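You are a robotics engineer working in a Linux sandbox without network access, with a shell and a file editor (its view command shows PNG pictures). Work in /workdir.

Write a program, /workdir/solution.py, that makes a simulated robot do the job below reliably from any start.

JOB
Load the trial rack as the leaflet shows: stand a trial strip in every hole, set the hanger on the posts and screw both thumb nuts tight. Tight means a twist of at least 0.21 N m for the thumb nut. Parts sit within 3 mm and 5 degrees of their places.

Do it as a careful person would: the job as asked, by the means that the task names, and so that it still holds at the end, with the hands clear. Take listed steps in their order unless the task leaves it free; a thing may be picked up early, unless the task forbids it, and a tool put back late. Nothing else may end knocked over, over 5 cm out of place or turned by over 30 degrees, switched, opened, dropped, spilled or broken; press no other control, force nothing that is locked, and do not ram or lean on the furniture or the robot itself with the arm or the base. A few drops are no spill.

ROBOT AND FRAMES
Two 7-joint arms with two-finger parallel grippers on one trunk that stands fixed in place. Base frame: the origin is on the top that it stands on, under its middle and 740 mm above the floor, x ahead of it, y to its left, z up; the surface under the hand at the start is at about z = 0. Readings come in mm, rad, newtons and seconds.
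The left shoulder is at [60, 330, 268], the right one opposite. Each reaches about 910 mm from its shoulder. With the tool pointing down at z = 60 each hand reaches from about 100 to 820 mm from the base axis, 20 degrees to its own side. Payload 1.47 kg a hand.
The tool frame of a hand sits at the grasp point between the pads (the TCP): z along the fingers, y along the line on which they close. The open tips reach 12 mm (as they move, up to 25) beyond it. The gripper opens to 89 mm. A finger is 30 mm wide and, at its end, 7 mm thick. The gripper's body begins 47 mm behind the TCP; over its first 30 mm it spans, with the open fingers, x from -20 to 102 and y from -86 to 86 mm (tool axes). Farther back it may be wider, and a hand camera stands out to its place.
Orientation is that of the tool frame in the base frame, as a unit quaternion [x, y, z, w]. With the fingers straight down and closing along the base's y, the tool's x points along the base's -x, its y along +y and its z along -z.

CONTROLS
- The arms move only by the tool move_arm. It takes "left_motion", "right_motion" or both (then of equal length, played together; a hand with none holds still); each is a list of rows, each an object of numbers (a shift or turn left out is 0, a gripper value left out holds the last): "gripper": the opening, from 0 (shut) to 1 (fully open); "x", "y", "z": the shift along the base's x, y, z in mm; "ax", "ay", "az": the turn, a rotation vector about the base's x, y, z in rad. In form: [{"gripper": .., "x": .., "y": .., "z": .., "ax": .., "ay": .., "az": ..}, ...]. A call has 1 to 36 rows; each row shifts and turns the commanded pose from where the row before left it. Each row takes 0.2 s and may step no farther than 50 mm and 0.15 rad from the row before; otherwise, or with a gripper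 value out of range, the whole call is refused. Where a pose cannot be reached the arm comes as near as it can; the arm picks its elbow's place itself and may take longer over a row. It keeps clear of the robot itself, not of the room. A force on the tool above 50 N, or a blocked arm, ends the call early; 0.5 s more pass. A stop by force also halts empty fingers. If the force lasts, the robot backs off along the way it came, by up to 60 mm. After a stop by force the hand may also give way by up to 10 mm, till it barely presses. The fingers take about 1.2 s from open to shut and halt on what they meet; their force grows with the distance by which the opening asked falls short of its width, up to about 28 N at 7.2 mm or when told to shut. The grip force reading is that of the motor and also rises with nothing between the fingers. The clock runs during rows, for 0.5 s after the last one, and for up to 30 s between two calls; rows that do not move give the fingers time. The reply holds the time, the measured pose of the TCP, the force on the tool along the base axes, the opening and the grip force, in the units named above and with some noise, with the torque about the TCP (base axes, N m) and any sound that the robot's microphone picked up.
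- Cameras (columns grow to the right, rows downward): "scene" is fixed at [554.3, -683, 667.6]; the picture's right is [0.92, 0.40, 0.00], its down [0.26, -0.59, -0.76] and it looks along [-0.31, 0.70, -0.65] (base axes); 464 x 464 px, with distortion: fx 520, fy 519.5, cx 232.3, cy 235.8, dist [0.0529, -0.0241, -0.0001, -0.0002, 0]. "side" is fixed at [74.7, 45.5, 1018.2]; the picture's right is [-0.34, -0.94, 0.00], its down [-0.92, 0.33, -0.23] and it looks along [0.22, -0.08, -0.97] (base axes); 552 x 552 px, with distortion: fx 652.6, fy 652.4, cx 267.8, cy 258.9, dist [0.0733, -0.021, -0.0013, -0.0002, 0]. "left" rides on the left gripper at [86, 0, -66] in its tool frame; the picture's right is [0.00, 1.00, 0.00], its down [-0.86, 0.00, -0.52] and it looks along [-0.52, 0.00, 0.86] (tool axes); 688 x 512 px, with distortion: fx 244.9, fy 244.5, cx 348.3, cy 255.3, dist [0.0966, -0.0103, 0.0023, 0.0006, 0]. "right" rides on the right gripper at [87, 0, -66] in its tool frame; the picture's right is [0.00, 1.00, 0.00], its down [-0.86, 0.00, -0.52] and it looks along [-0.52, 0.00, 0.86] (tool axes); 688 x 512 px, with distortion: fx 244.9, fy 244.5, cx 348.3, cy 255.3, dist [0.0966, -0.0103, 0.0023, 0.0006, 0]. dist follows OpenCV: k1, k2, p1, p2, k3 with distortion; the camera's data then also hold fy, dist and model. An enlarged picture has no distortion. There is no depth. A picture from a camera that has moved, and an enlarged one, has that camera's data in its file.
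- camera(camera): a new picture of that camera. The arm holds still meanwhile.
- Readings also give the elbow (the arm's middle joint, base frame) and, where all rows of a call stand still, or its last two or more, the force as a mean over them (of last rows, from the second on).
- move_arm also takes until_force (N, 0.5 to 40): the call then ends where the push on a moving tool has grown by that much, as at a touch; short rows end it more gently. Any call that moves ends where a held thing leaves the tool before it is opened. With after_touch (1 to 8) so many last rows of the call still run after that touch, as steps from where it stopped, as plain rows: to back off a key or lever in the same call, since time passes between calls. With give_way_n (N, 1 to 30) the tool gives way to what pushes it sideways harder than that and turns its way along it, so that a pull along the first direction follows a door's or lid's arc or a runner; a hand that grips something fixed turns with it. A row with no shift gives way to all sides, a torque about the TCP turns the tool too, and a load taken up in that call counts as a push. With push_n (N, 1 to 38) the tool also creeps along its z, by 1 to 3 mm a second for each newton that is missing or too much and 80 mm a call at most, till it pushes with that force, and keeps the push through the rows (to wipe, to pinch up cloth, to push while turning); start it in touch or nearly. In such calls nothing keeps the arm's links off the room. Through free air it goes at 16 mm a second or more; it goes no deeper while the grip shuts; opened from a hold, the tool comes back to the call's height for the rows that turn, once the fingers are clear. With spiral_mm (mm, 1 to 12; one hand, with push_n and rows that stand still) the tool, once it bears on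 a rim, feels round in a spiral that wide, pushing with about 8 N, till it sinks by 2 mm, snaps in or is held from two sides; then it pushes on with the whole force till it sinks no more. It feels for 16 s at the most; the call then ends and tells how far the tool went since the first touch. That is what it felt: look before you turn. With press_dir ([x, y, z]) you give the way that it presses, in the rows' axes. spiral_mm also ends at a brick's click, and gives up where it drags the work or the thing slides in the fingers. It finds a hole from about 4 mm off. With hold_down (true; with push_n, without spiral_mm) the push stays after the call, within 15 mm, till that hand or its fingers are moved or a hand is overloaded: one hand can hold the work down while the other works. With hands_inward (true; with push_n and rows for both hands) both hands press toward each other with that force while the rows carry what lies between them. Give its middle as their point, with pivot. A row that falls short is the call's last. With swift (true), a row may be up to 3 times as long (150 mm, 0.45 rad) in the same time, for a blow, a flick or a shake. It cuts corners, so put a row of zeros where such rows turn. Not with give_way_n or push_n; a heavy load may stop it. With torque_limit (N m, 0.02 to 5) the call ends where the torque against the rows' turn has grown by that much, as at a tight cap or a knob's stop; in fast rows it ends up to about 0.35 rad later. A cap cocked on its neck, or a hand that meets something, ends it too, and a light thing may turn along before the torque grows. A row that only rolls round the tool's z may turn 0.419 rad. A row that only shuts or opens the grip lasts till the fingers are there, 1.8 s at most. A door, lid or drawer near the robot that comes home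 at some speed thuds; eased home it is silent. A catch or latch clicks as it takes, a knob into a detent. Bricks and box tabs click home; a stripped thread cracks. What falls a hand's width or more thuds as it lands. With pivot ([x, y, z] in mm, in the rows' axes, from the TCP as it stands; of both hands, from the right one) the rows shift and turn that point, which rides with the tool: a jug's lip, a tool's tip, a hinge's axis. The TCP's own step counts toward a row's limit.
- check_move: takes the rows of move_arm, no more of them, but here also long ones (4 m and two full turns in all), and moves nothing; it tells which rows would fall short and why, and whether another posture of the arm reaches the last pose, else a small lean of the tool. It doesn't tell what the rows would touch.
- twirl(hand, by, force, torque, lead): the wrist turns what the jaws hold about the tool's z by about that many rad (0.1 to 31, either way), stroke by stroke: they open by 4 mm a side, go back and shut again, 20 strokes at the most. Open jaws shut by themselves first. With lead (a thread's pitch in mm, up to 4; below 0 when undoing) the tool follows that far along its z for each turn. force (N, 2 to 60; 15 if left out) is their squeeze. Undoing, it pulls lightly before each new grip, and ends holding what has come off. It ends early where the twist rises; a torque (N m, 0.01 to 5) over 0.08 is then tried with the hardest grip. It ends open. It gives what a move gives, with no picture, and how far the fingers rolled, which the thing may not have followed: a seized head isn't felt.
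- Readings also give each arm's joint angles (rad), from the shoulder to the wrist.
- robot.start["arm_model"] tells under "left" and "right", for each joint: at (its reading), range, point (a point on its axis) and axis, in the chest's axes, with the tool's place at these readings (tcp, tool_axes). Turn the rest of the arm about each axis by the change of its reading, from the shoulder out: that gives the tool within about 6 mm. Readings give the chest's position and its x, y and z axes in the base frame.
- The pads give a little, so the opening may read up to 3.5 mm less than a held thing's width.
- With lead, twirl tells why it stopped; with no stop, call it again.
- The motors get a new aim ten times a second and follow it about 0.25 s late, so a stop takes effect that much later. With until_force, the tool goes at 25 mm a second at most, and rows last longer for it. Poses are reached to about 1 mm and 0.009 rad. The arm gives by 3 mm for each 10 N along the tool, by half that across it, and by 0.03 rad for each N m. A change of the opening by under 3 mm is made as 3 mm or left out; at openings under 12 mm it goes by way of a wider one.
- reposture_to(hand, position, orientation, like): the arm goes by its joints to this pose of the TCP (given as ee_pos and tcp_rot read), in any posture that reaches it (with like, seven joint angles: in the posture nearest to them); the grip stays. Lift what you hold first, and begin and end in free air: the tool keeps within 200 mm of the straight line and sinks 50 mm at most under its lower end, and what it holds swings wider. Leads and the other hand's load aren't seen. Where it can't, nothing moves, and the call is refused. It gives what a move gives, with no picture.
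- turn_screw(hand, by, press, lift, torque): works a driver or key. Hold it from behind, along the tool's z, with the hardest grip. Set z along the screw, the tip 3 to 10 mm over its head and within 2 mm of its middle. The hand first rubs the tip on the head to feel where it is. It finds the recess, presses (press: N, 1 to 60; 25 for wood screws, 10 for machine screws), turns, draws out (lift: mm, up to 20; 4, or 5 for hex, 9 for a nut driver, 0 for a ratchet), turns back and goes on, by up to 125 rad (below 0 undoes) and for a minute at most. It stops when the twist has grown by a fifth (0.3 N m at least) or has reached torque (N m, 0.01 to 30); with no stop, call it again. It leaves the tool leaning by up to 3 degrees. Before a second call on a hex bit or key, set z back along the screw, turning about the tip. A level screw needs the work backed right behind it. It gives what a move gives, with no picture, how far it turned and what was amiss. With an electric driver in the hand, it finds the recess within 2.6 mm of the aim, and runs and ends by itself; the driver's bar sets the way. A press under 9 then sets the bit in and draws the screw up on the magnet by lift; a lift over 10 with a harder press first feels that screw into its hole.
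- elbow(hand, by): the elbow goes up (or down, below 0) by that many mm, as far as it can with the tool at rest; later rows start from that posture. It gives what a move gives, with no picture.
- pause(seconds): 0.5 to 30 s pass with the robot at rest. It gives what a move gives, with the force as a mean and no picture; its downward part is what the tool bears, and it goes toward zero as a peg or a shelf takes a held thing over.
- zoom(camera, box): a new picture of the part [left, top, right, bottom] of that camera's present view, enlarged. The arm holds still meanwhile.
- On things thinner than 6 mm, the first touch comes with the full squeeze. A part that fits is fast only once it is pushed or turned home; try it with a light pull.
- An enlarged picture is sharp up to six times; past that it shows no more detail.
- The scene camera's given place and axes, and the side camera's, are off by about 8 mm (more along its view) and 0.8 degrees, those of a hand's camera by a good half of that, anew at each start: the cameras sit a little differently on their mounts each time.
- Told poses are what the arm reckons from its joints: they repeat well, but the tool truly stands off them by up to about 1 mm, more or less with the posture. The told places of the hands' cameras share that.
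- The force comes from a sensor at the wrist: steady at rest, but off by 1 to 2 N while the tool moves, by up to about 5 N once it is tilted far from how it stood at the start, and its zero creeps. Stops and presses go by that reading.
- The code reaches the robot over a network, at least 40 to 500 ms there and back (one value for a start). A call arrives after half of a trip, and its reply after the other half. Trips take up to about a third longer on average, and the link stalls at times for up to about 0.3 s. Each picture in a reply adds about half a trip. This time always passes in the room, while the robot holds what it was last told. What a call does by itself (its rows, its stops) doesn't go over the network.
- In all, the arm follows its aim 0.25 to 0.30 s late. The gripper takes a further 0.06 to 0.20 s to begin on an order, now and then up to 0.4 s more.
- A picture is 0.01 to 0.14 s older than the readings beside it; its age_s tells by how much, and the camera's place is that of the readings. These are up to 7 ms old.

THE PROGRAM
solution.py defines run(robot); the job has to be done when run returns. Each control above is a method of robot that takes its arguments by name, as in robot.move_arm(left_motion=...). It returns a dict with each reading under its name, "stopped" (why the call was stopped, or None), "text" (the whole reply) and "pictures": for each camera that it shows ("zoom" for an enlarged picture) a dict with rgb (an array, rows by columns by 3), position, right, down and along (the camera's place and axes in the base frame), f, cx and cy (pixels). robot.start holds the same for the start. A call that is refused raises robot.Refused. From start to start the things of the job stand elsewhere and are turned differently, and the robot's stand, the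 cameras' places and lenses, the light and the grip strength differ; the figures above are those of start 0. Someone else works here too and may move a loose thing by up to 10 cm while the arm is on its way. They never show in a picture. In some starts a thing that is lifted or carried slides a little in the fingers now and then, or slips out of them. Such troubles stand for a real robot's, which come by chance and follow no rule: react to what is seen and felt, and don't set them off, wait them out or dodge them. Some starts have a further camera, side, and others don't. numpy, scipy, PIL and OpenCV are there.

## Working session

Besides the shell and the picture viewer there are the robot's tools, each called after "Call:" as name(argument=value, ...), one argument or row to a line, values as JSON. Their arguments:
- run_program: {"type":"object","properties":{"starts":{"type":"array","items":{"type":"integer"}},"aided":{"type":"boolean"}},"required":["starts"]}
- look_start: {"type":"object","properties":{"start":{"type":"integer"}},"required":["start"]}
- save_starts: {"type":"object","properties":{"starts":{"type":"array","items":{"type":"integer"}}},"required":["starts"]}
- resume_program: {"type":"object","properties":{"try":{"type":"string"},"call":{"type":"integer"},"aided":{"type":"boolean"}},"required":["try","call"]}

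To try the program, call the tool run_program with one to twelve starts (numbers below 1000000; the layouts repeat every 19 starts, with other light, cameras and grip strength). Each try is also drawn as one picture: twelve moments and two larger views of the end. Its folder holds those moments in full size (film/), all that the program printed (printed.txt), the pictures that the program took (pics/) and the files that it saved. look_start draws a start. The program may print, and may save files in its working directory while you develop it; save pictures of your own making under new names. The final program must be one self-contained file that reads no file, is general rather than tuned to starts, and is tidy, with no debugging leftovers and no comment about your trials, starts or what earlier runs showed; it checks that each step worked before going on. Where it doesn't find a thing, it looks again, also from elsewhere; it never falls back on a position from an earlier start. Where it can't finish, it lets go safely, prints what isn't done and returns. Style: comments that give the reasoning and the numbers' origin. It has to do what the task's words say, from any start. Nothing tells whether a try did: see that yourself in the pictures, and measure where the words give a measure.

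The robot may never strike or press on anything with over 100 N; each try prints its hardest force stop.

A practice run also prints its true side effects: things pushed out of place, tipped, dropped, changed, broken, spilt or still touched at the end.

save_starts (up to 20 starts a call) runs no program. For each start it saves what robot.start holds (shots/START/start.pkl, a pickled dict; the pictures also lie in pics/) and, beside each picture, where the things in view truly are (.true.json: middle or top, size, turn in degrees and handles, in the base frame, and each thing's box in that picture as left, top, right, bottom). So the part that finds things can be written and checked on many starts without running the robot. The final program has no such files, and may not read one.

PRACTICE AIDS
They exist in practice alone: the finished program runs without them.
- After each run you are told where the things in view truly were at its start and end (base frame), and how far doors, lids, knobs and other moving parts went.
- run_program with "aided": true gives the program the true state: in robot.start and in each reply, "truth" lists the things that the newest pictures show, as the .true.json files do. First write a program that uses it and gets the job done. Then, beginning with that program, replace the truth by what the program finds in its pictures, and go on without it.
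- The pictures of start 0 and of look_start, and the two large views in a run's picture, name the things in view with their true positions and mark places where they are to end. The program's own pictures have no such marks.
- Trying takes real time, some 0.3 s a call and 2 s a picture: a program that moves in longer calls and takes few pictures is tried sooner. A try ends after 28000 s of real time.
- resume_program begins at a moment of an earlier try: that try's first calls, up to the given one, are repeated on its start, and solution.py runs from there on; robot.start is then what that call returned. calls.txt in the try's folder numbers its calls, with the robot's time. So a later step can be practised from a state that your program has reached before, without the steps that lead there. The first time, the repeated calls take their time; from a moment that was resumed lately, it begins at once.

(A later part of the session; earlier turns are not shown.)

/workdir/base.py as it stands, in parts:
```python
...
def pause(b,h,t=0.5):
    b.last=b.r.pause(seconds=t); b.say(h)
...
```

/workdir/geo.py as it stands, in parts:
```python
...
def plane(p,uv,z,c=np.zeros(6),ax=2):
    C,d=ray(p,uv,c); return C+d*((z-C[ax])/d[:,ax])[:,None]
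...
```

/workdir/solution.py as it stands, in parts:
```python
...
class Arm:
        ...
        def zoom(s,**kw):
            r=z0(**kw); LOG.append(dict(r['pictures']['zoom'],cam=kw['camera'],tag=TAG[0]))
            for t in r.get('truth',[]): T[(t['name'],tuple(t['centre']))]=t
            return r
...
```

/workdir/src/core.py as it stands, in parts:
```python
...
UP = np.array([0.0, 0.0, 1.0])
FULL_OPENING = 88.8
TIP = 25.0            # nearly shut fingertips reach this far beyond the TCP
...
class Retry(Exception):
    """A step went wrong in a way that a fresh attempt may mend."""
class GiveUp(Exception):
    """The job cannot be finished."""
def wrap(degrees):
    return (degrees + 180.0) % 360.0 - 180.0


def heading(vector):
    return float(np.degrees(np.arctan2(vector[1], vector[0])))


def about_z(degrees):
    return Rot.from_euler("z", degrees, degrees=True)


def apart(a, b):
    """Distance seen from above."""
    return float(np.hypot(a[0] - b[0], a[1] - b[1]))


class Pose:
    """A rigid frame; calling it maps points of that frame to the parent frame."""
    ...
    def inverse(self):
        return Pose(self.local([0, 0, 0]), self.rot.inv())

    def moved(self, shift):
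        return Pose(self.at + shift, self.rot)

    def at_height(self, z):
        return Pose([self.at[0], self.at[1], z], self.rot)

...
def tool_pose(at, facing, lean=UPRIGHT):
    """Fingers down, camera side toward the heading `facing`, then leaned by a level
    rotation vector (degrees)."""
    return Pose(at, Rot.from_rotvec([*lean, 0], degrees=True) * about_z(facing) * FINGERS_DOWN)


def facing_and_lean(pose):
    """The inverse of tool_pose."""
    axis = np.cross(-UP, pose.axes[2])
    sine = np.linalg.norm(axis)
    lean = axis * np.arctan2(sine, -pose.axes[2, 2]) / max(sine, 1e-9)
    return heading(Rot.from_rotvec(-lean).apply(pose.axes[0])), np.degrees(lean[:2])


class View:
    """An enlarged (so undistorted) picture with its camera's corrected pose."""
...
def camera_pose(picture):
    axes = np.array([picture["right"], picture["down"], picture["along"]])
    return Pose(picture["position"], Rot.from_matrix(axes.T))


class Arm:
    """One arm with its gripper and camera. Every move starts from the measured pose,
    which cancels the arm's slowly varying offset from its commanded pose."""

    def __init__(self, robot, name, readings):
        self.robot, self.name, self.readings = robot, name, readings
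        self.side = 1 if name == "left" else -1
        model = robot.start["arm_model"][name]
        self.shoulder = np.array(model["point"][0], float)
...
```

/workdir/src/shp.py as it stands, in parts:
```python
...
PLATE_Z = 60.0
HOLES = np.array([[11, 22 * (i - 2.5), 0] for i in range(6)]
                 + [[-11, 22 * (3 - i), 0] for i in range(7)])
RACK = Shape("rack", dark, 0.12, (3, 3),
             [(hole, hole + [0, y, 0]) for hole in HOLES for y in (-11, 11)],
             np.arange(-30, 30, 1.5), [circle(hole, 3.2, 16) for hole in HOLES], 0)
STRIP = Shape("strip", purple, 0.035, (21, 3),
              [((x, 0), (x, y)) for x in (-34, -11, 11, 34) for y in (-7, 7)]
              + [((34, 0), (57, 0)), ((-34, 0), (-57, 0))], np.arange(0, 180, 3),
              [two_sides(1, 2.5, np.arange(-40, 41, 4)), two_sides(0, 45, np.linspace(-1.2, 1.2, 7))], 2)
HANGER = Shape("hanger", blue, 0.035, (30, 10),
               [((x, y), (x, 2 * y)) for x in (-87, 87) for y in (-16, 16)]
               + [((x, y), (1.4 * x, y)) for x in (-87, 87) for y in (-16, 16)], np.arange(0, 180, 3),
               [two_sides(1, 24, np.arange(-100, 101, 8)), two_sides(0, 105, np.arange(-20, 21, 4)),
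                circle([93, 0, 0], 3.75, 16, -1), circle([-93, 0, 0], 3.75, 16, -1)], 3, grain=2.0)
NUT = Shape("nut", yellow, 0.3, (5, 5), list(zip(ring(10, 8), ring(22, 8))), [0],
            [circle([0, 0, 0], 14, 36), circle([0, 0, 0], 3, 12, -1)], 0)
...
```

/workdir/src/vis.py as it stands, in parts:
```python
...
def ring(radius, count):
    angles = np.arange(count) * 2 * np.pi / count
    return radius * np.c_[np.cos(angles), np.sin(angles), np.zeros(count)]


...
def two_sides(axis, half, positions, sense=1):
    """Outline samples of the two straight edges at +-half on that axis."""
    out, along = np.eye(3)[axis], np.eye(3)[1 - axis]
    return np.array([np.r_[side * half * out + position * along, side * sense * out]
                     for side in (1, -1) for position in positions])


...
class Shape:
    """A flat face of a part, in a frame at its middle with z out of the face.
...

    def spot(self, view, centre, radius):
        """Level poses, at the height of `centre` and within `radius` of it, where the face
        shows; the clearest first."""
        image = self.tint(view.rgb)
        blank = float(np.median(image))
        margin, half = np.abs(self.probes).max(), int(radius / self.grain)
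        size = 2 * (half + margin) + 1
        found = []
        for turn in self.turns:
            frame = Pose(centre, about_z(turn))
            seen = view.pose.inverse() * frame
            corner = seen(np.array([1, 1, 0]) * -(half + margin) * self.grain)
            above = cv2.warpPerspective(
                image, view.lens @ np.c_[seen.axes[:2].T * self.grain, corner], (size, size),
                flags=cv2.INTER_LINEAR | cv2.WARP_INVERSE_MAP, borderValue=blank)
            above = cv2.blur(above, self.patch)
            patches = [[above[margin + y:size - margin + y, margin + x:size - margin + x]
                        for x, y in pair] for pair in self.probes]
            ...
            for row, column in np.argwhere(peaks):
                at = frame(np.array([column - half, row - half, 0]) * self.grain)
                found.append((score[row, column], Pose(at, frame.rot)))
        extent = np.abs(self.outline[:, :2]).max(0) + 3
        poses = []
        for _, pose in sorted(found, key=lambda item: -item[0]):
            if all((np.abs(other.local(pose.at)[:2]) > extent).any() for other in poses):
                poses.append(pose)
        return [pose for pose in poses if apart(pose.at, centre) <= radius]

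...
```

View /workdir/v/m1.png

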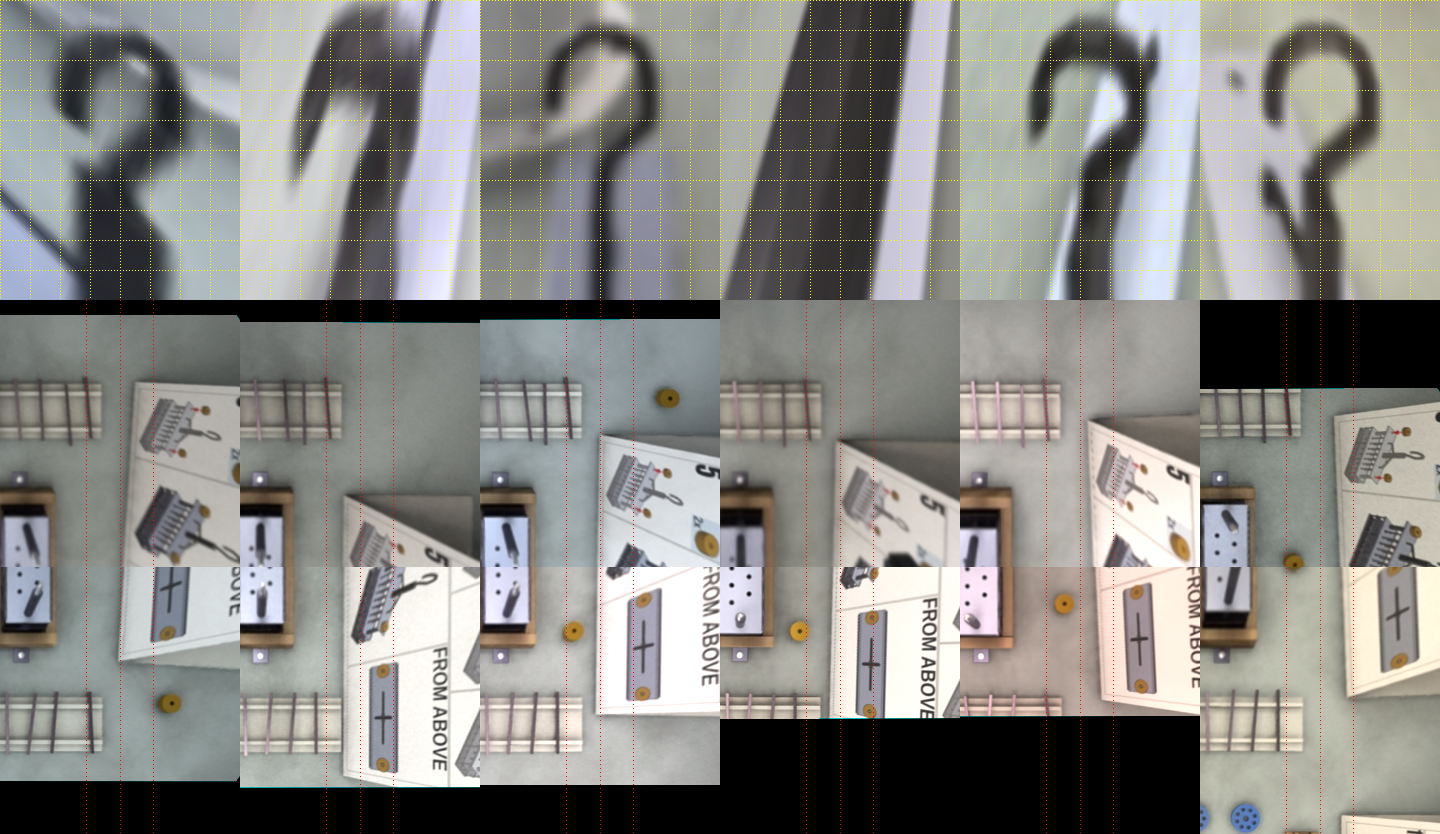

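```bash
cd /workdir/src && python3 - <<'E'
s=open('core.py').read()
a=s.index('class Arm:')
open('core.py','w').write(s[:a].rstrip()+'\n')
E
cat > arm.py <<'E'


class Arm:
    """One arm with its gripper and camera. Every move starts from the measured pose,
    which cancels the arm's slowly varying offset from its commanded pose."""

    def __init__(self, robot, name, readings):
        self.robot, self.name, self.readings = robot, name, readings
        self.side = 1 if name == "left" else -1
        model = robot.start["arm_model"][name]
        self.shoulder = np.array([*model["point"][0][:2], 0.0])
        self.roll_sense = np.sign(-np.dot(model["axis"][6], model["tool_axes"][2]))
        self.lens = robot.start["pictures"][name]
        self.camera_in_tool = self.pose.inverse() * camera_pose(self.lens)
        self.facing = self.bearing(self.pose.at) + self.roll  # not wrapped: counts full turns
        self.mount = Pose([0, 0, 0])  # the camera's true pose in its told frame
        self.rack = None              # the rack's pose as this arm reckons it
        self.held = None              # the held part's pose in the tool frame

    def read(self, what):
        return self.readings[f"{self.name}_{what}"]

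    @property
    def pose(self):
        return Pose(self.read("ee_pos"), Rot.from_quat(self.read("tcp_rot")))

    @property
    def roll(self):
        """The last joint's angle: about 0 with the camera facing away from the shoulder."""
        return self.roll_sense * np.degrees(self.read("joint angles")[6])

    def bearing(self, point):
        return heading(np.asarray(point) - self.shoulder)

    def plan(self, goals, step=40.0, turn=0.14):
        """Rows through the goal poses. The hand goes round the shoulder rather than past it,
        and rolls the way that avoids the wrist's stop, where the camera faces the shoulder."""
        def coordinates(pose, near):
            facing, lean = facing_and_lean(pose)
            return np.r_[self.bearing(pose.at), apart(pose.at, self.shoulder), pose.at[2],
                         near + wrap(facing - near), lean]

        def steps(begin, end, count):
            poses = [tool_pose(self.shoulder + about_z(c[0]).apply([c[1], 0, c[2]]), c[3], c[4:])
                     for c in np.linspace(begin, end, count + 1)]
            return np.array([np.r_[b.at - a.at, (b.rot * a.rot.inv()).as_rotvec()]
                             for a, b in zip(poses, poses[1:])])

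        rows, here = [], coordinates(self.pose, self.bearing(self.pose.at) + self.roll)
        for goal in goals:
            there = coordinates(goal, self.bearing(goal.at))
            tenths = np.linalg.norm(steps(here, there, 10).reshape(-1, 2, 3), axis=2)
            count = int(10 * np.max(tenths / [step, turn])) + 1
            rows += [dict(zip(("x", "y", "z", "ax", "ay", "az"), row.tolist()))
                     for row in steps(here, there, count)]
            here = there
        return rows

    def can_reach(self, *goals):
        rows = self.plan(goals, 100.0, 0.5)
        return "fall short" not in self.robot.check_move(**{f"{self.name}_motion": rows})["text"]

    def play(self, rows, **options):
        """Runs rows and tells whether they were stopped."""
        for first in range(0, len(rows), 36):
            motion = {f"{self.name}_motion": rows[first:first + 36]}
            self.readings.update(self.robot.move_arm(**motion, **options))
            stopped = self.readings["stopped"]
            if stopped and self.held:
                self.rest()
            self.check_hold()
            if stopped:
                return True
        return False

    def rest(self):
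        self.readings.update(self.robot.pause(seconds=0.5))
        self.check_hold()

    def check_hold(self):
        if self.held and self.read("opening") < 1.0:
            self.held = None
            raise Retry(f"the part slipped out of the {self.name} hand")

    def move(self, *goals, opening=None):
        rows = self.plan(goals)
        if opening is not None:
            rows[0]["gripper"] = opening / FULL_OPENING
        if self.play(rows):
            raise Retry(f"the {self.name} arm was stopped on its way")

    def feel(self, goal, step=5.0, force=5.0):
        """Moves to the goal or to a touch; returns how far short of the goal it is then."""
        touched = self.play(self.plan([goal], step), until_force=force)
        return -goal.local(self.pose.at)[2] if touched else 0.0

    def settle(self, goal, point=(0, 0, TIP), within=0.25):
        """Moves until that point of the tool is over its place. The joints ignore steps under
        about 1 mm, so each correction is folded into a short rise and descent."""
        self.move(goal)
        for _ in range(4):
            self.rest()
            if apart(self.pose(point), goal(point)) < within:
                break
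            self.move(goal.moved(5 * UP), goal.moved(5 * UP), goal)

    def grip(self, opening):
        """Opens to that width, or shuts for 0; returns the width that the fingers come to."""
        self.held = None
        self.play([{"gripper": opening / FULL_OPENING}])
        return self.read("opening")

    def turn(self, degrees, pace, **options):
        """Rolls the upright hand, counter-clockwise from above, by `pace` rad a row."""
        count = int(abs(np.radians(degrees)) / pace) + 1
        return self.play([{"az": float(np.radians(degrees)) / count}] * count, **options)

    def look(self, point=None, radius=None):
        """A picture enlarged to a ball of that radius round the point, or the whole view."""
        self.rest()
        size = np.array(self.lens["rgb"].shape[1::-1], float)
        middle, half = size / 2, size / 2
        if point is not None:
            local = (self.pose * self.camera_in_tool * self.mount).local(point)
            slope = local[:2] / local[2]
            bulge = 1 + self.lens["dist"][0] * slope @ slope
            half = half * np.clip(self.lens["f"] * radius / local[2] / half[1], 1 / 6, 1)
            middle = np.array([self.lens["cx"], self.lens["cy"]]) + self.lens["f"] * bulge * slope
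            middle = np.clip(middle, half, size - half)
        box = np.round(np.r_[middle - half, middle + half]).astype(int).tolist()
        return View(self.robot.zoom(camera=self.name, box=box)["pictures"]["zoom"], self.mount)
E
sed -i '/self.facing = /d' arm.py
cat > job.py <<'E'


SHOULDER_Z, STUD_Z, POST_Y = 112.0, 130.0, 93.0
STRIP_DEPTH = 45.0    # a seated strip reaches this far below the top plate
HOOK_HEIGHT = 132.0
# The lower 81 mm of a hanging strip, from the middle of the 18 mm that the pads hold.
STRIP_END = Shape("strip", dark, 0.05, (7, 3),
                  [((x, 0), (x, y)) for x in (66, 76) for y in (-5, 5)] + [((76, 0), (86, 0))], [0],
                  [two_sides(1, 2.5, np.arange(36, 78, 3)),
                   [[81, y, 0, 1, 0, 0] for y in np.linspace(-1.2, 1.2, 9)]], 0)

# top: height of the face when the part lies where expected. rise: TCP above that face in the
# grip. facings: of the camera, from the part's x. opening: before the grip. widths: the opening
# that shows a good grip. hover: TCP above the grip for the last look. size: radius of that look.
Grip = namedtuple("Grip", "top rise facings opening widths hover size")
GRIPS = {STRIP: Grip(10, 19, (0, 180), 20, (3.3, 6.5), 55, 65),
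         HANGER: Grip(3, 85, (90, 270), 40, (14, 18), 85, 125),
         NUT: Grip(14, 13, range(0, 360, 30), 44, (24, 30), 55, 35)}


def block(x, y, z):
    """Points through a box that is given by its ranges."""
    axes = [np.linspace(low, high, int((high - low) / 20) + 2) for low, high in (x, y, z)]
    return np.stack(np.meshgrid(*axes), axis=-1).reshape(-1, 3)


def outside_box(points, half_x, half_y, top):
    return np.max(np.c_[np.abs(points[:, :2]) - [half_x, half_y], points[:, 2] - top], axis=1).min()


def hand_points(opening):
    """The hand in the tool frame: fingers, their links, body, camera, and the box opposite."""
    finger = opening / 2 + 14
    return np.vstack([block((-15, 15), (-finger, finger), (-20, TIP)),
                      block((-18, 18), (-finger - 42, finger + 42), (-80, -25)),
                      block((-40, 40), (-45, 45), (-260, -50)),
                      block((40, 115), (-30, 30), (-100, -57)),
                      block((-70, -40), (-30, 30), (-160, -85))])


class Job:
    def __init__(self, robot):
        self.robot = robot
        readings = dict(robot.start)
        self.arms = [Arm(robot, name, readings) for name in ("left", "right")]
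        self.rack = None
        self.hanger = None                       # where it was last seen or put
        self.leads = {shape: [] for shape in GRIPS}  # rough poses of parts, yet to be checked
        self.blocked = []                        # grips on the way to which the hand met something

    def other(self, arm):
        return self.arms[arm is self.arms[0]]

    # ---- getting about

    def route(self, arm, goal):
        """Up, across and down, so that whatever hangs from the hand clears posts and hook."""
        highest = max(STUD_Z, HOOK_HEIGHT + (self.hanger.at[2] if self.hanger else 0))
        hang = max(TIP, arm.held(arm.shape.outline[:, :3])[:, 2].max()) if arm.held else TIP
        safe = highest + hang + 20
        ends = [pose.at_height(safe) for pose in (arm.pose, goal) if pose.at[2] < safe - 5]
        return [goal] if apart(arm.pose.at, goal.at) < 5 else ends + [goal]

    def travel(self, arm, goal, opening=None):
        arm.move(*self.route(arm, goal), opening=opening)

    def park(self, arm):
        home = tool_pose([290, arm.side * 420, 330], arm.side * 90)
        if np.linalg.norm(arm.pose.at - home.at) > 30:
            self.travel(arm, home)

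    def clearance(self, pose, shape):
        """How far the hand stays from rack, hanger, mast and arm bases; and from the leaflet,
        taken as a slope of 45 degrees from 125 mm beyond the rack, whatever its width."""
        points = pose(hand_points(GRIPS[shape].opening))
        at_rack = self.rack.local(points)
        gaps = [outside_box(at_rack, 48, 125, 25 - PLATE_Z), outside_box(at_rack, 31, 105, 0),
                outside_box(at_rack, 24, 105, STUD_Z - PLATE_Z),
                outside_box(points, 55, 42, 115), outside_box(points, 20, 20, 1000)]
        gaps += [np.hypot(*(points - arm.shoulder)[:, :2].T).min() - 55 for arm in self.arms]
        if self.hanger and shape is not HANGER:
            at_hanger = self.hanger.local(points)
            gaps += [outside_box(at_hanger, 55, 8, 35), outside_box(at_hanger, 8, 21, HOOK_HEIGHT)]
        return min(gaps), np.min(points[:, 2] - at_rack[:, 0] + 125) / np.sqrt(2)

    # ---- finding things

    def overviews(self, lookouts):
        """Yields a whole picture from each lookout on either side, and the middle of the
        ground that it shows."""
        for arm in self.arms:
            self.park(self.other(arm))
            for x, y, z, facing in lookouts:
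                pose = tool_pose([x, arm.side * y, z], arm.side * facing)
                self.travel(arm, pose, FULL_OPENING)
                yield arm.look(), pose([-30, 0, z])

    def find_rack(self):
        """Finds the rack, calibrates both cameras on its holes and notes the parts in view."""
        for arm in self.arms:
            self.park(arm)
        views = []
        for lookouts in LOOKOUTS:
            views += self.overviews(lookouts)
            for view, middle in sorted(views, key=lambda item: abs(item[1][1])):
                for rack in RACK.spot(view, Pose(middle + PLATE_Z * UP), 250):
                    self.rack = rack
                    for arm in self.arms[::-1]:
                        self.calibrate(arm)
                    for shape in GRIPS:
                        self.note_leads(shape, views)
                    return
        raise GiveUp("the rack was not found")

    def calibrate(self, arm):
        """Turning the hand shows the camera's offset, and changing height shows its slant."""
        self.park(self.other(arm))
        views, racks = [], []
        for facing, z in ((-90, 190), (0, 190), (0, 330), (90, 330), (90, 190)):
            self.travel(arm, tool_pose(self.rack.at_height(z).at, arm.side * facing), FULL_OPENING)
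            view = arm.look(self.rack.at, 110)
            for rough in RACK.spot(view, Pose(self.rack.at), 35)[:1]:
                rack, share = RACK.fit([view], rough, (5, 5, 8, 1, 1, 2), (2, 1, 1))
                if share > 0.6:
                    views.append(view)
                    racks.append(rack)
        if len(views) < 4:
            raise Retry("the rack's holes did not show clearly")
        arm.mount, arm.rack = calibrate(views, racks)
        self.rack = arm.rack

    def note_leads(self, shape, views):
        leads = self.leads[shape] = []
        for view, middle in views:
            for rough in shape.spot(view, Pose(middle + GRIPS[shape].top * UP), 300):
                pose, share = shape.fit([view], rough, (5, 5, 10, 0, 0, 3), (6, 3, 2))
                known = any(np.all(np.abs(lead.local(rough.at)[:2]) < [30, 18]) for lead in leads)
                if share > 0.5 and abs(pose.at[2] - rough.at[2]) < 35 and not known:
                    leads.append(rough)
        leads.sort(key=lambda lead: (lead.at[1] > 0, -lead.at[0]))
        if shape is HANGER and leads:
            self.hanger = leads[0]

    def next_leads(self, shape):
        """Yields the noted leads, and new ones from ever more lookouts when they run out."""
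        for lookouts in [()] + LOOKOUTS:
            if lookouts:
                self.note_leads(shape, self.overviews(lookouts))
            while self.leads[shape]:
                yield self.leads[shape].pop(0)

    def measure(self, arm, shape, near, radius):
        """The part's pose from a new picture, or None if there is none within the radius."""
        view = arm.look(near.at, GRIPS[shape].size + radius / 2)
        found = shape.spot(view, Pose(near.at), radius)
        for rough in sorted(found, key=lambda pose: apart(pose.at, near.at)):
            reaches = (6, 3, 2) if shape is STRIP else (6, 2, 1, 1)
            pose, share = shape.fit([view], rough, (5, 5, 10, 0, 0, 3), reaches)
            if share > 0.6:
                return pose
        return None

    # ---- picking up

    def choose_grip(self, arm, shape, part):
        """The best tool pose for gripping the part that the arm can reach, or None. Upright if
        possible; close to the shoulder the hand has to lean away from it."""
        grip = GRIPS[shape]
        outward = arm.bearing(part.at)
        for slant in (0, 15, 25, 35):
            options = []
            for toward in (0, -45, 45, -90, 90, 180) if slant else (0,):
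                lean = slant * about_z(outward + toward).apply([0, 1, 0])[:2]
                for facing in part.yaw + np.array(grip.facings):
                    pose = tool_pose(part.at, facing, lean) * Pose([0, 0, -grip.rise])
                    gap, leaflet_gap = self.clearance(pose, shape)
                    tried = any(apart(pose.at, old.at) < 5 and np.allclose(pose.axes, old.axes, atol=0.1)
                                for old in self.blocked)
                    if gap > 0 and abs(wrap(facing - outward)) < 168 and not tried:
                        roll = abs(wrap(facing - (arm.side * 90 if shape is STRIP else outward)))
                        options.append((roll / 30 + abs(toward) / 10 - min(gap, leaflet_gap, 15), pose))
            for _, pose in sorted(options, key=lambda option: option[0])[:12]:
                if arm.can_reach(*self.route(arm, backed(pose, 170)), pose):
                    return pose
        return None

    def pick_up(self, shape):
        """Finds such a part and lifts it in an upright hand; returns the arm."""
        grip = GRIPS[shape]
        for lead in self.next_leads(shape):
            arm = self.arms[int(lead.at[1] < 0)]
            self.park(self.other(arm))
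            pose = self.choose_grip(arm, shape, lead)
            if pose is None:
                continue
            self.travel(arm, backed(pose, 170), grip.opening)
            part = self.measure(arm, shape, lead, 110)
            if part:
                break
        else:
            raise GiveUp(f"no {shape.name} was found within reach")

        self.leads[shape].insert(0, part)
        if apart(part.at, lead.at) > 25:
            raise Retry(f"the {shape.name} has moved")
        arm.move(backed(carried(pose, lead, part), grip.hover))
        part = self.measure(arm, shape, part, 12)
        if part is None:
            raise Retry(f"the {shape.name} has moved")
        goal = carried(pose, lead, part)
        arm.move(backed(goal, grip.hover - 5))
        if arm.feel(goal) > 7:
            self.blocked.append(goal)
            raise Retry(f"the hand met something above the {shape.name}")
        if not grip.widths[0] < arm.grip(0) < grip.widths[1]:
            arm.grip(grip.opening)
            raise Retry(f"the {shape.name} was not gripped squarely")
        arm.held, arm.shape = arm.pose.inverse() * part, shape
        self.leads[shape].pop(0)
        if goal.axes[2, 2] > -0.99:
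            self.bring_out(arm, shape)
            return self.pick_up(shape)
        return arm

    def bring_out(self, arm, shape):
        """Carries a part from a leaning grip to the nearest place that allows an upright one."""
        part = arm.pose * arm.held
        for distance in range(30, 200, 30):
            for shift in ring(distance, 12)[[0, 1, -1, 2, -2, 3, -3]]:
                place = part.moved(shift)
                gap = self.clearance(arm.pose.moved(shift), shape)[0]
                if apart(place.at, arm.shoulder) > 215 and gap > 10:
                    goal = arm.pose.moved(shift)
                    arm.move(arm.pose.moved(25 * UP), goal.moved(25 * UP))
                    arm.feel(goal, 3.0, 3.0)
                    arm.grip(GRIPS[shape].opening)
                    arm.move(backed(arm.pose, 60))
                    self.leads[shape].insert(0, place)
                    return
        raise GiveUp(f"there is no room to regrip the {shape.name}")

    # ---- fitting

    def seat(self, arm, sight, depth, enough):
        """Lowers the held part by `depth` into or onto its place. `sight` looks, and returns
        the tool pose at which the part is just at the mouth, and the part's leading point."""
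        offsets = np.vstack([np.zeros((2, 3)), ring(0.9, 6), ring(1.8, 10)])
        felt = 0.0
        for offset in offsets:
            mouth, point = sight(felt)
            mouth = mouth.moved(offset)
            arm.settle(mouth.moved(4 * UP), point)
            sunk = 4 - arm.feel(mouth.moved(-4 * UP), 1.5, 3.0)
            if sunk == 4:
                sunk = depth + 1 - arm.feel(mouth.moved(-(depth + 1) * UP), 2.5, 4.0)
            if sunk > enough:
                return
            felt = sunk if sunk < 4 else 0.0
            arm.move(arm.pose.at_height(mouth.at[2] + 12))
        raise GiveUp(f"the {arm.shape.name} did not go into place")

    def refind_rack(self, arm, view):
        rack, share = RACK.fit([view], arm.rack, (1, 1, 0, 0, 0, 0.3), (2, 1, 1))
        if share > 0.1:
            arm.rack = rack

    def hand_over(self, giver):
        """A strip lies flat and has to stand, so one hand turns it upright and the other takes
        its top end from above. Returns the arm that then holds it."""
        taker, side = self.other(giver), giver.side
        middle = np.array([330, side * max(190, side * self.rack.at[1] + 170), 200])
        level = tool_pose(middle, side * 90, (-side * 90, 0)) * Pose([0, 0, -20])
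        giver.move(*self.route(giver, tool_pose(level.at, side * 90)), level)
        giver.look(middle, 60)
        strip = (giver.pose * giver.held).moved(taker.rack.at - giver.rack.at)
        top = max(strip([[45, 0, -1], [-45, 0, -1]]), key=lambda end: end[2])
        top[0] = giver.pose([0, 0, 20])[0] + taker.rack.at[0] - giver.rack.at[0]
        pose = tool_pose(top + (TIP - 18) * UP, -side * 90)
        self.travel(taker, pose.moved(45 * UP), 22)
        taker.look(middle, 70)
        taker.move(pose)
        low, high = GRIPS[STRIP].widths
        if not low < taker.grip(0) < high:
            raise Retry("the second hand missed the strip")
        taker.held = Pose([1, 0, TIP - 9], Rot.from_matrix([[0, 0, 1], [0, -1, 0], [1, 0, 0]]))
        taker.shape = STRIP_END
        giver.grip(20)
        giver.move(backed(giver.pose, 60))
        return taker

    def stand_strip(self, hole):
        arm = self.hand_over(self.pick_up(STRIP))
        self.park(self.other(arm))
        facing = arm.rack.yaw + arm.side * 90
        lengthwise = arm.side * np.clip(arm.side * hole[1], -33, 55)

        def sight(felt):
            # Over the rack's centre line the strip's end shows against bare plate.
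            self.travel(arm, tool_pose(arm.rack([0, lengthwise, 155]), facing))
            arm.held = arm.held * Pose([-felt, 0, 0])
            view = arm.look(arm.pose(arm.held([90, 0, 0])), 50)
            self.refind_rack(arm, view)
            strip, share = STRIP_END.fit([view], arm.pose * arm.held, (0, 1, 0, 0, 8, 1), (4, 2, 1, 1))
            arm.held = arm.pose.inverse() * strip
            upright = tool_pose([0, 0, 0], facing)
            lean = np.degrees(np.cross(upright.rot.apply(arm.held.axes[0]), -UP))[:2]
            end = arm.held([81, 0, -1])
            return tool_pose(arm.rack(hole), facing, lean) * Pose(-end), end

        self.seat(arm, sight, STRIP_DEPTH, 38)
        arm.grip(12.5)
        arm.move(arm.pose.moved(85 * UP))
        arm.look(arm.rack(hole), 90)

    def set_hanger(self):
        arm = self.pick_up(HANGER)
        self.hanger = None
        flip = 0 if abs(wrap((arm.rack * Pose([0, 0, 0], about_z(90)) * arm.held.inverse()).yaw)) < 90 else 180

        def target():
            return arm.rack * Pose([0, 0, STUD_Z + 3 - PLATE_Z], about_z(90 + flip))

        def sight(felt):
            self.travel(arm, (target() * arm.held.inverse()).moved(20 * UP))
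            view = arm.look(target().at, 100)
            self.refind_rack(arm, view)
            hanger, share = HANGER.fit([view], arm.pose * arm.held, (3, 3, 3, 2, 1, 2))
            arm.held = arm.pose.inverse() * hanger
            return target() * arm.held.inverse(), arm.held.at

        self.seat(arm, sight, STUD_Z - SHOULDER_Z, 15)
        self.hanger = target().at_height(SHOULDER_Z + 3)
        arm.grip(36)
        arm.move(arm.pose.moved(95 * UP))
        arm.look(self.hanger.at, 120)

    def screw_nut(self, posts):
        arm = self.pick_up(NUT)
        end = min(posts, key=lambda post: post * arm.side)

        def stud():
            return arm.rack([0, end * POST_Y, STUD_Z - PLATE_Z])

        # The camera must not swing through the hook, nor the wrist through its stop.
        outward = arm.bearing(stud())
        hook = wrap(arm.rack.yaw - end * 90 - outward)
        first, last = max((160, hook + 50), (hook - 50, -160), key=lambda arc: arc[0] - arc[1])
        facing = arm.rack.yaw + end * 90 if last < wrap(hook + 180) < first else outward + (first + last) / 2

        def sight(felt):
            self.travel(arm, tool_pose(stud() + 45 * UP, facing))
            arm.held = arm.held * Pose([0, 0, felt])
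            view = arm.look(stud(), 60)
            nut, share = NUT.fit([view], arm.pose * arm.held, (3, 3, 0, 0, 0, 0))
            arm.held = arm.pose.inverse() * nut
            bore = arm.held([0, 0, -14])
            return tool_pose(stud(), facing) * Pose(-bore), bore

        self.seat(arm, sight, 9, 6)
        arm.grip(37)
        arm.settle(tool_pose(stud() + 13 * UP, outward + first))
        for _ in range(20):
            arm.grip(0)
            snug = arm.turn(last - first, 0.15, torque_limit=0.1)
            arm.grip(37)
            arm.turn((outward + first - arm.pose.yaw + 20) % 360 - 20, 0.4)
            if snug:
                break
        zero = arm.read("wrist_torque")[2]
        arm.grip(0)
        for _ in range(20):
            arm.turn(-3, 0.03)
            if arm.read("wrist_torque")[2] - zero > 0.35:
                break
        arm.grip(37)
        arm.move(arm.pose.moved(60 * UP))
        arm.look(stud(), 40)
        posts.remove(end)

    def attempt(self, step, *arguments):
        for _ in range(6):
            try:
                return step(*arguments)
            except Retry as trouble:
                print(f"Trying again: {trouble}.")
                for arm in self.arms:
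                    if arm.held:
                        raise GiveUp("still holding")
        raise GiveUp("it failed again and again")


def backed(pose, distance):
    """The tool pose drawn back along the fingers."""
    return pose * Pose([0, 0, -distance])


def carried(pose, before, after):
    """The tool pose, moved along with a part that looks the same after half a turn."""
    turn = about_z(wrap(2 * (after.yaw - before.yaw)) / 2)
    return Pose(after.at, turn) * pose.moved(-before.at)


# TCP places (x, y, z) and facings for the left hand; mirrored for the right.
LOOKOUTS = [[(290, 420, 330, 90), (290, 170, 330, 90)],
            [(500, 330, 330, 90), (470, 110, 330, 90), (190, 110, 330, 90)],
            [(290, 420, 290, 0), (290, 230, 290, 0), (290, 60, 290, 0)]]


def run(robot):
    job = Job(robot)
    try:
        job.attempt(job.find_rack)
        for hole in HOLES:
            job.attempt(job.stand_strip, hole)
        job.attempt(job.set_hanger)
        posts = [1, -1]
        for _ in range(2):
            job.attempt(job.screw_nut, posts)
    except GiveUp as reason:
        print(f"Not done: {reason}")
    for arm in job.arms:
        job.park(arm)
E
python3 - <<'E'
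s=open('vis.py').read()
s=s.replace('''    def spot(self, view, centre, radius):
        """Level poses, at the height of `centre` and within `radius` of it, where the face
        shows; the clearest first."""''','''    def spot(self, view, plane, radius):
        """Rough poses of the face in that plane, within `radius` of its origin; the clearest
        first."""''').replace("frame = Pose(centre, about_z(turn))","frame = plane * Pose([0, 0, 0], about_z(turn))").replace("if apart(pose.at, centre) <= radius]","if np.linalg.norm(pose.at - plane.at) <= radius]")
open('vis.py','w').write(s)
s=open('core.py').read()
open('core.py','w').write("from collections import namedtuple\n\n"+s)
E
cat > dev.py <<'E'


# ---------------- development wrapper
import pickle,sys,traceback,builtins,time
np.set_printoptions(precision=2,suppress=True,linewidth=250)
def log(*a):
    with open('log.txt','a') as f: builtins.print(*a,file=f)
def print(*a): log('PRINT',*a); builtins.print('[%d]'%N[0],*a)
six=lambda p:np.r_[p.at,p.rot.as_rotvec(degrees=True)]
N=[0]; PICS=[]; TRUTH={}; JOB=[]
def where():
    f=sys._getframe(2); o=[]
    while f and f.f_code.co_name not in('run','attempt'): o.append(f.f_code.co_name); f=f.f_back
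    return '<'.join(x for x in o if x not in('play','w'))
class Proxy:
    def __init__(s,r): s.r=r; s.start=r.start; s.Refused=r.Refused; s.seen=set(); s.last=r.start; s.note(r.start,True)
    def note(s,r,quiet=False):
        for t in r.get('truth',[]):
            k=(t['name'],tuple(t['centre']),t['yaw'],t['tilt'])
            if k not in s.seen and not quiet: log('      T',*k)
            s.seen.add(k)
    def __getattr__(s,k):
        def call(**kw):
            w=where()
            try: r=getattr(s.r,k)(**kw)
            except Exception as e: log('EXC',k,w,e); raise
            N[0]+=1
            h='left' if 'left_motion' in kw or kw.get('camera')=='left' else 'right' if 'right_motion' in kw or 'camera' in kw else sys._getframe(1).f_locals['self'].name
            if k=='zoom':
                a=[a for a in JOB[0].arms if a.name==h][0]
                PICS.append(dict({q:v for q,v in r['pictures']['zoom'].items() if q!='rgb'},n=N[0],cam=h,tag=w,mount=six(a.mount),tool=six(a.pose),held=a.held and six(a.held),rack=a.rack and six(a.rack),truth=r.get('truth'))); log(N[0],'ZOOM',len(PICS)-1,h,w); s.note(r)
            elif k=='check_move': log(N[0],'check',h,r['text'][:170].replace('\n',' ') if 'fall short' in r['text'] else 'ok')
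            else:
                P=Pose(r[h+'_ee_pos'],Rot.from_quat(r[h+'_tcp_rot'])); f,l=facing_and_lean(P)
                ex=[x for x in r['text'].split('\n') if x and not x.startswith(('left','right','chest','clock','stopped','truth'))]
                log(N[0],'%.0f'%r['clock'],h[0].upper(),w,P.at,'%.1f'%f,l.round(1),'F',*r[h+'_ft_force'],'Tz',r[h+'_wrist_torque'][2],'op',r[h+'_opening'],'q7',r[h+'_joint angles'][6],'STOP '+r['stopped'][:70] if r['stopped'] else '',*ex)
            return r
        return call
_fit=Shape.fit
def fit(s,views,guess,*a,**k):
    p,q=_fit(s,views,guess,*a,**k)
    if 'note_leads' not in where(): log('      fit',s.name,p.at,'yaw %.1f'%p.yaw,'d',six(guess.inverse()*p),'share %.2f'%q)
    return p,q
Shape.fit=fit
_init=Job.__init__
def init(s,r): _init(s,r); JOB.append(s)
Job.__init__=init
_nl=Job.note_leads
def nl(s,shape,*a):
    r=_nl(s,shape,*a); log('      leads',shape.name,[l.at.round().astype(int).tolist() for l in s.leads[shape]]); return r
Job.note_leads=nl
_run=run
def run(robot):
    t0=time.time()
    try: (globals().get('test') or _run)(Proxy(robot))
    except Exception: print(traceback.format_exc()[-900:])
    finally: pickle.dump(PICS,open('log.pkl','wb')); builtins.print('real %.0f s'%(time.time()-t0))
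E
cat > mk.sh <<'E'
#!/bin/bash
# mk.sh [test file]: assemble solution.py with the development wrapper
cd /workdir/src; cat core.py vis.py shp.py arm.py job.py dev.py $1 > ../solution.py; python3 -m pyflakes ../solution.py 2>/dev/null | grep -i undefined; python3 -c "exec(open('../solution.py').read())"
E
chmod +x mk.sh; cat > t2.py <<'E'
def test(robot):
    job = Job(robot)
    job.attempt(job.find_rack)
    for hole in HOLES[:2]:
        job.attempt(job.stand_strip, hole)
    job.leads[STRIP]=job.leads[STRIP][4:]
    for hole in HOLES[-1:]:
        job.attempt(job.stand_strip, hole)
    job.attempt(job.set_hanger)
    posts = [1, -1]
    for _ in range(2):
        job.attempt(job.screw_nut, posts)
E
./mk.sh t2.py
```

```text
(no output)
```

Call:
run_program(
  starts=[22,27,29],
  aided=true,
)

```text
start 22: the program ran to its end; ended at 380 s after 251 calls; force stops 0; side effects: none; picture: runs/018_start22/film.png
truly, at the start (base frame, mm): trial strip middle [248.0, 264.0, 14.0], turned -91.0 degrees; trial strip middle [289.0, 259.0, 14.0], turned -98.0 degrees; trial strip middle [316.0, 262.0, 14.0], turned -89.0 degrees; trial strip middle [344.0, 265.0, 14.0], turned -84.0 degrees; trial strip middle [384.0, 267.0, 14.0], turned -87.0 degrees; trial strip middle [423.0, 260.0, 14.0], turned -94.0 degrees; trial strip middle [452.0, 270.0, 14.0], turned -85.0 degrees; trial strip middle [265.0, -208.0, 14.0], turned -93.0 degrees; trial strip middle [299.0, -208.0, 14.0], turned -93.0 degrees; trial strip middle [333.0, -205.0, 14.0], turned -89.0 degrees; trial strip middle [362.0, -204.0, 14.0], turned -99.0 degrees; trial strip middle [401.0, -203.0, 14.0], turned -95.0 degrees; trial strip middle [435.0, -203.0, 14.0],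 turned -90.0 degrees; rack hanger middle [188.0, -34.0, 66.0], turned -140.0 degrees; thumb nut middle [474.0, 5.0, 7.0], turned 77.0 degrees; thumb nut middle [194.0, 128.0, 7.0], turned 123.0 degrees
truly, at the end (base frame, mm): trial strip middle [248.0, 264.0, 14.0], turned -91.0 degrees; trial strip middle [289.0, 259.0, 14.0], turned -98.0 degrees; trial strip middle [316.0, 262.0, 14.0], turned -89.0 degrees; trial strip middle [344.0, 265.0, 14.0], turned -84.0 degrees; trial strip middle [366.0, -2.0, 60.0], turned -45.0 degrees; trial strip middle [423.0, 260.0, 14.0], turned -94.0 degrees; trial strip middle [343.0, -35.0, 60.0], turned 97.0 degrees; trial strip middle [366.0, -24.0, 60.0], turned 135.0 degrees; trial strip middle [299.0, -208.0, 14.0], turned -93.0 degrees; trial strip middle [333.0, -205.0, 14.0], turned -89.0 degrees; trial strip middle [362.0, -204.0, 14.0], turned -99.0 degrees; trial strip middle [401.0, -203.0, 14.0], turned -95.0 degrees; trial strip middle [435.0, -203.0, 14.0], turned -90.0 degrees; rack hanger middle [188.0, -34.0, 66.0], turned -140.0 degrees; thumb nut middle [474.0, 5.0, 7.0], turned 77.0 degrees; thumb nut middle [194.0, 128.0, 7.0], turned 123.0 degrees
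[251] Traceback (most recent call last):
  File "solution.py", line 891, in run
    try: (globals().get('test') or _run)(Proxy(robot))
         ~~~~~~~~~~~~~~~~~~~~~~~~~~~~~~~^^^^^^^^^^^^^^
  File "solution.py", line 902, in test
    job.attempt(job.set_hanger)
    ~~~~~~~~~~~^^^^^^^^^^^^^^^^
  File "solution.py", line 797, in attempt
    return step(*arguments)
  File "solution.py", line 730, in set_hanger
    arm = self.pick_up(HANGER)
  File "solution.py", line 615, in pick_up
    raise GiveUp(f"no {shape.name} was found within reach")
<run_path>.GiveUp: no hanger was found within reach

real 457 s

start 27: the program ran to its end; ended at 805 s after 482 calls; force stops 0; side effects: none; picture: runs/018_start27/film.png
truly, at the start (base frame, mm): trial strip middle [248.0, 265.0, 14.0], turned -95.0 degrees; trial strip middle [286.0, 261.0, 14.0], turned -90.0 degrees; trial strip middle [316.0, 262.0, 14.0], turned -89.0 degrees; trial strip middle [350.0, 268.0, 14.0], turned -85.0 degrees; trial strip middle [384.0, 267.0, 14.0], turned -87.0 degrees; trial strip middle [418.0, 261.0, 14.0], turned -89.0 degrees; trial strip middle [452.0, 270.0, 14.0], turned -85.0 degrees; trial strip middle [265.0, -208.0, 14.0], turned -93.0 degrees; trial strip middle [301.0, -203.0, 14.0], turned -93.0 degrees; trial strip middle [339.0, -205.0, 14.0], turned -93.0 degrees; trial strip middle [367.0, -203.0, 14.0], turned -95.0 degrees; trial strip middle [401.0, -203.0, 14.0], turned -95.0 degrees; trial strip middle [435.0, -203.0, 14.0], turned -90.0 degrees; rack hanger middle [235.0, 29.0, 66.0], turned -88.0 degrees; thumb nut middle [209.0, 193.0, 7.0], turned -107.0 degrees; thumb nut middle [437.0, 85.0, 7.0], turned 7.0 degrees
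truly, at the end (base frame, mm): trial strip middle [248.0, 265.0, 14.0], turned -95.0 degrees; trial strip middle [286.0, 261.0, 14.0], turned -90.0 degrees; trial strip middle [316.0, 262.0, 14.0], turned -89.0 degrees; trial strip middle [344.0, -36.0, 60.0], turned -74.0 degrees; trial strip middle [384.0, 267.0, 14.0], turned -87.0 degrees; trial strip middle [418.0, 261.0, 14.0], turned -89.0 degrees; trial strip middle [452.0, 270.0, 14.0], turned -85.0 degrees; trial strip middle [265.0, -208.0, 14.0], turned -93.0 degrees; trial strip middle [366.0, -2.0, 60.0], turned 102.0 degrees; trial strip middle [367.0, -25.0, 60.0], turned 101.0 degrees; trial strip middle [367.0, -203.0, 14.0], turned -95.0 degrees; trial strip middle [401.0, -203.0, 14.0], turned -95.0 degrees; trial strip middle [435.0, -203.0, 14.0], turned -90.0 degrees; rack hanger middle [356.0, 31.0, 178.0], turned -90.0 degrees; thumb nut middle [356.0, -62.0, 122.0], turned 179.0 degrees; thumb nut middle [437.0, 85.0, 7.0], turned 7.0 degrees
[447] Trying again: the nut has moved.
[454] Trying again: the nut has moved.
[461] Trying again: the nut has moved.
[468] Trying again: the nut has moved.
[475] Trying again: the nut has moved.
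[482] Trying again: the nut has moved.
[482] Traceback (most recent call last):
  File "solution.py", line 891, in run
    try: (globals().get('test') or _run)(Proxy(robot))
         ~~~~~~~~~~~~~~~~~~~~~~~~~~~~~~~^^^^^^^^^^^^^^
  File "solution.py", line 905, in test
    job.attempt(job.screw_nut, posts)
    ~~~~~~~~~~~^^^^^^^^^^^^^^^^^^^^^^
  File "solution.py", line 803, in attempt
    raise GiveUp("it failed again and again")
<run_path>.GiveUp: it failed again and again

real 1088 s

start 29: the program ran to its end; ended at 505 s after 400 calls; force stops 0; side effects: trial strip is still touched; picture: runs/018_start29/film.png
truly, at the start (base frame, mm): trial strip middle [248.0, 314.0, 14.0], turned -91.0 degrees; trial strip middle [282.0, 311.0, 14.0], turned -90.0 degrees; trial strip middle [316.0, 312.0, 14.0], turned -89.0 degrees; trial strip middle [350.0, 318.0, 14.0], turned -85.0 degrees; trial strip middle [384.0, 317.0, 14.0], turned -87.0 degrees; trial strip middle [417.0, 309.0, 14.0], turned -88.0 degrees; trial strip middle [452.0, 320.0, 14.0], turned -85.0 degrees; trial strip middle [249.0, -160.0, 14.0], turned -100.0 degrees; trial strip middle [299.0, -158.0, 14.0], turned -93.0 degrees; trial strip middle [333.0, -155.0, 14.0], turned -89.0 degrees; trial strip middle [367.0, -153.0, 14.0], turned -95.0 degrees; trial strip middle [401.0, -153.0, 14.0], turned -95.0 degrees; trial strip middle [435.0, -153.0, 14.0], turned -90.0 degrees; rack hanger middle [205.0, 54.0, 66.0], turned 64.0 degrees; thumb nut middle [377.0, 429.0, 7.0], turned 70.0 degrees; thumb nut middle [462.0, 88.0, 7.0], turned -5.0 degrees
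truly, at the end (base frame, mm): trial strip middle [248.0, 314.0, 14.0], turned -91.0 degrees; trial strip middle [282.0, 311.0, 14.0], turned -90.0 degrees; trial strip middle [345.0, 9.0, 117.0], turned 83.0 degrees; trial strip middle [350.0, 318.0, 14.0], turned -85.0 degrees; trial strip middle [384.0, 317.0, 14.0], turned -87.0 degrees; trial strip middle [417.0, 309.0, 14.0], turned -88.0 degrees; trial strip middle [452.0, 320.0, 14.0], turned -85.0 degrees; trial strip middle [366.0, 47.0, 60.0], turned 41.0 degrees; trial strip middle [366.0, 25.0, 60.0], turned 41.0 degrees; trial strip middle [333.0, -155.0, 14.0], turned -89.0 degrees; trial strip middle [367.0, -153.0, 14.0], turned -95.0 degrees; trial strip middle [401.0, -153.0, 14.0], turned -95.0 degrees; trial strip middle [435.0, -153.0, 14.0], turned -90.0 degrees; rack hanger middle [205.0, 54.0, 66.0], turned 64.0 degrees; thumb nut middle [377.0, 429.0, 7.0], turned 70.0 degrees; thumb nut middle [462.0, 88.0, 7.0], turned -5.0 degrees
[400] Traceback (most recent call last):
  File "solution.py", line 891, in run
    try: (globals().get('test') or _run)(Proxy(robot))
         ~~~~~~~~~~~~~~~~~~~~~~~~~~~~~~~^^^^^^^^^^^^^^
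  File "solution.py", line 901, in test
    job.attempt(job.stand_strip, hole)
    ~~~~~~~~~~~^^^^^^^^^^^^^^^^^^^^^^^
  File "solution.py", line 797, in attempt
    return step(*arguments)
  File "solution.py", line 724, in stand_strip
    self.seat(arm, sight, STRIP_DEPTH, 38)
    ~~~~~~~~~^^^^^^^^^^^^^^^^^^^^^^^^^^^^^
  File "solution.py", line 674, in seat
    raise GiveUp(f"the {arm.shape.name} did not go into place")
<run_path>.GiveUp: the strip did not go into place

real 700 s
```

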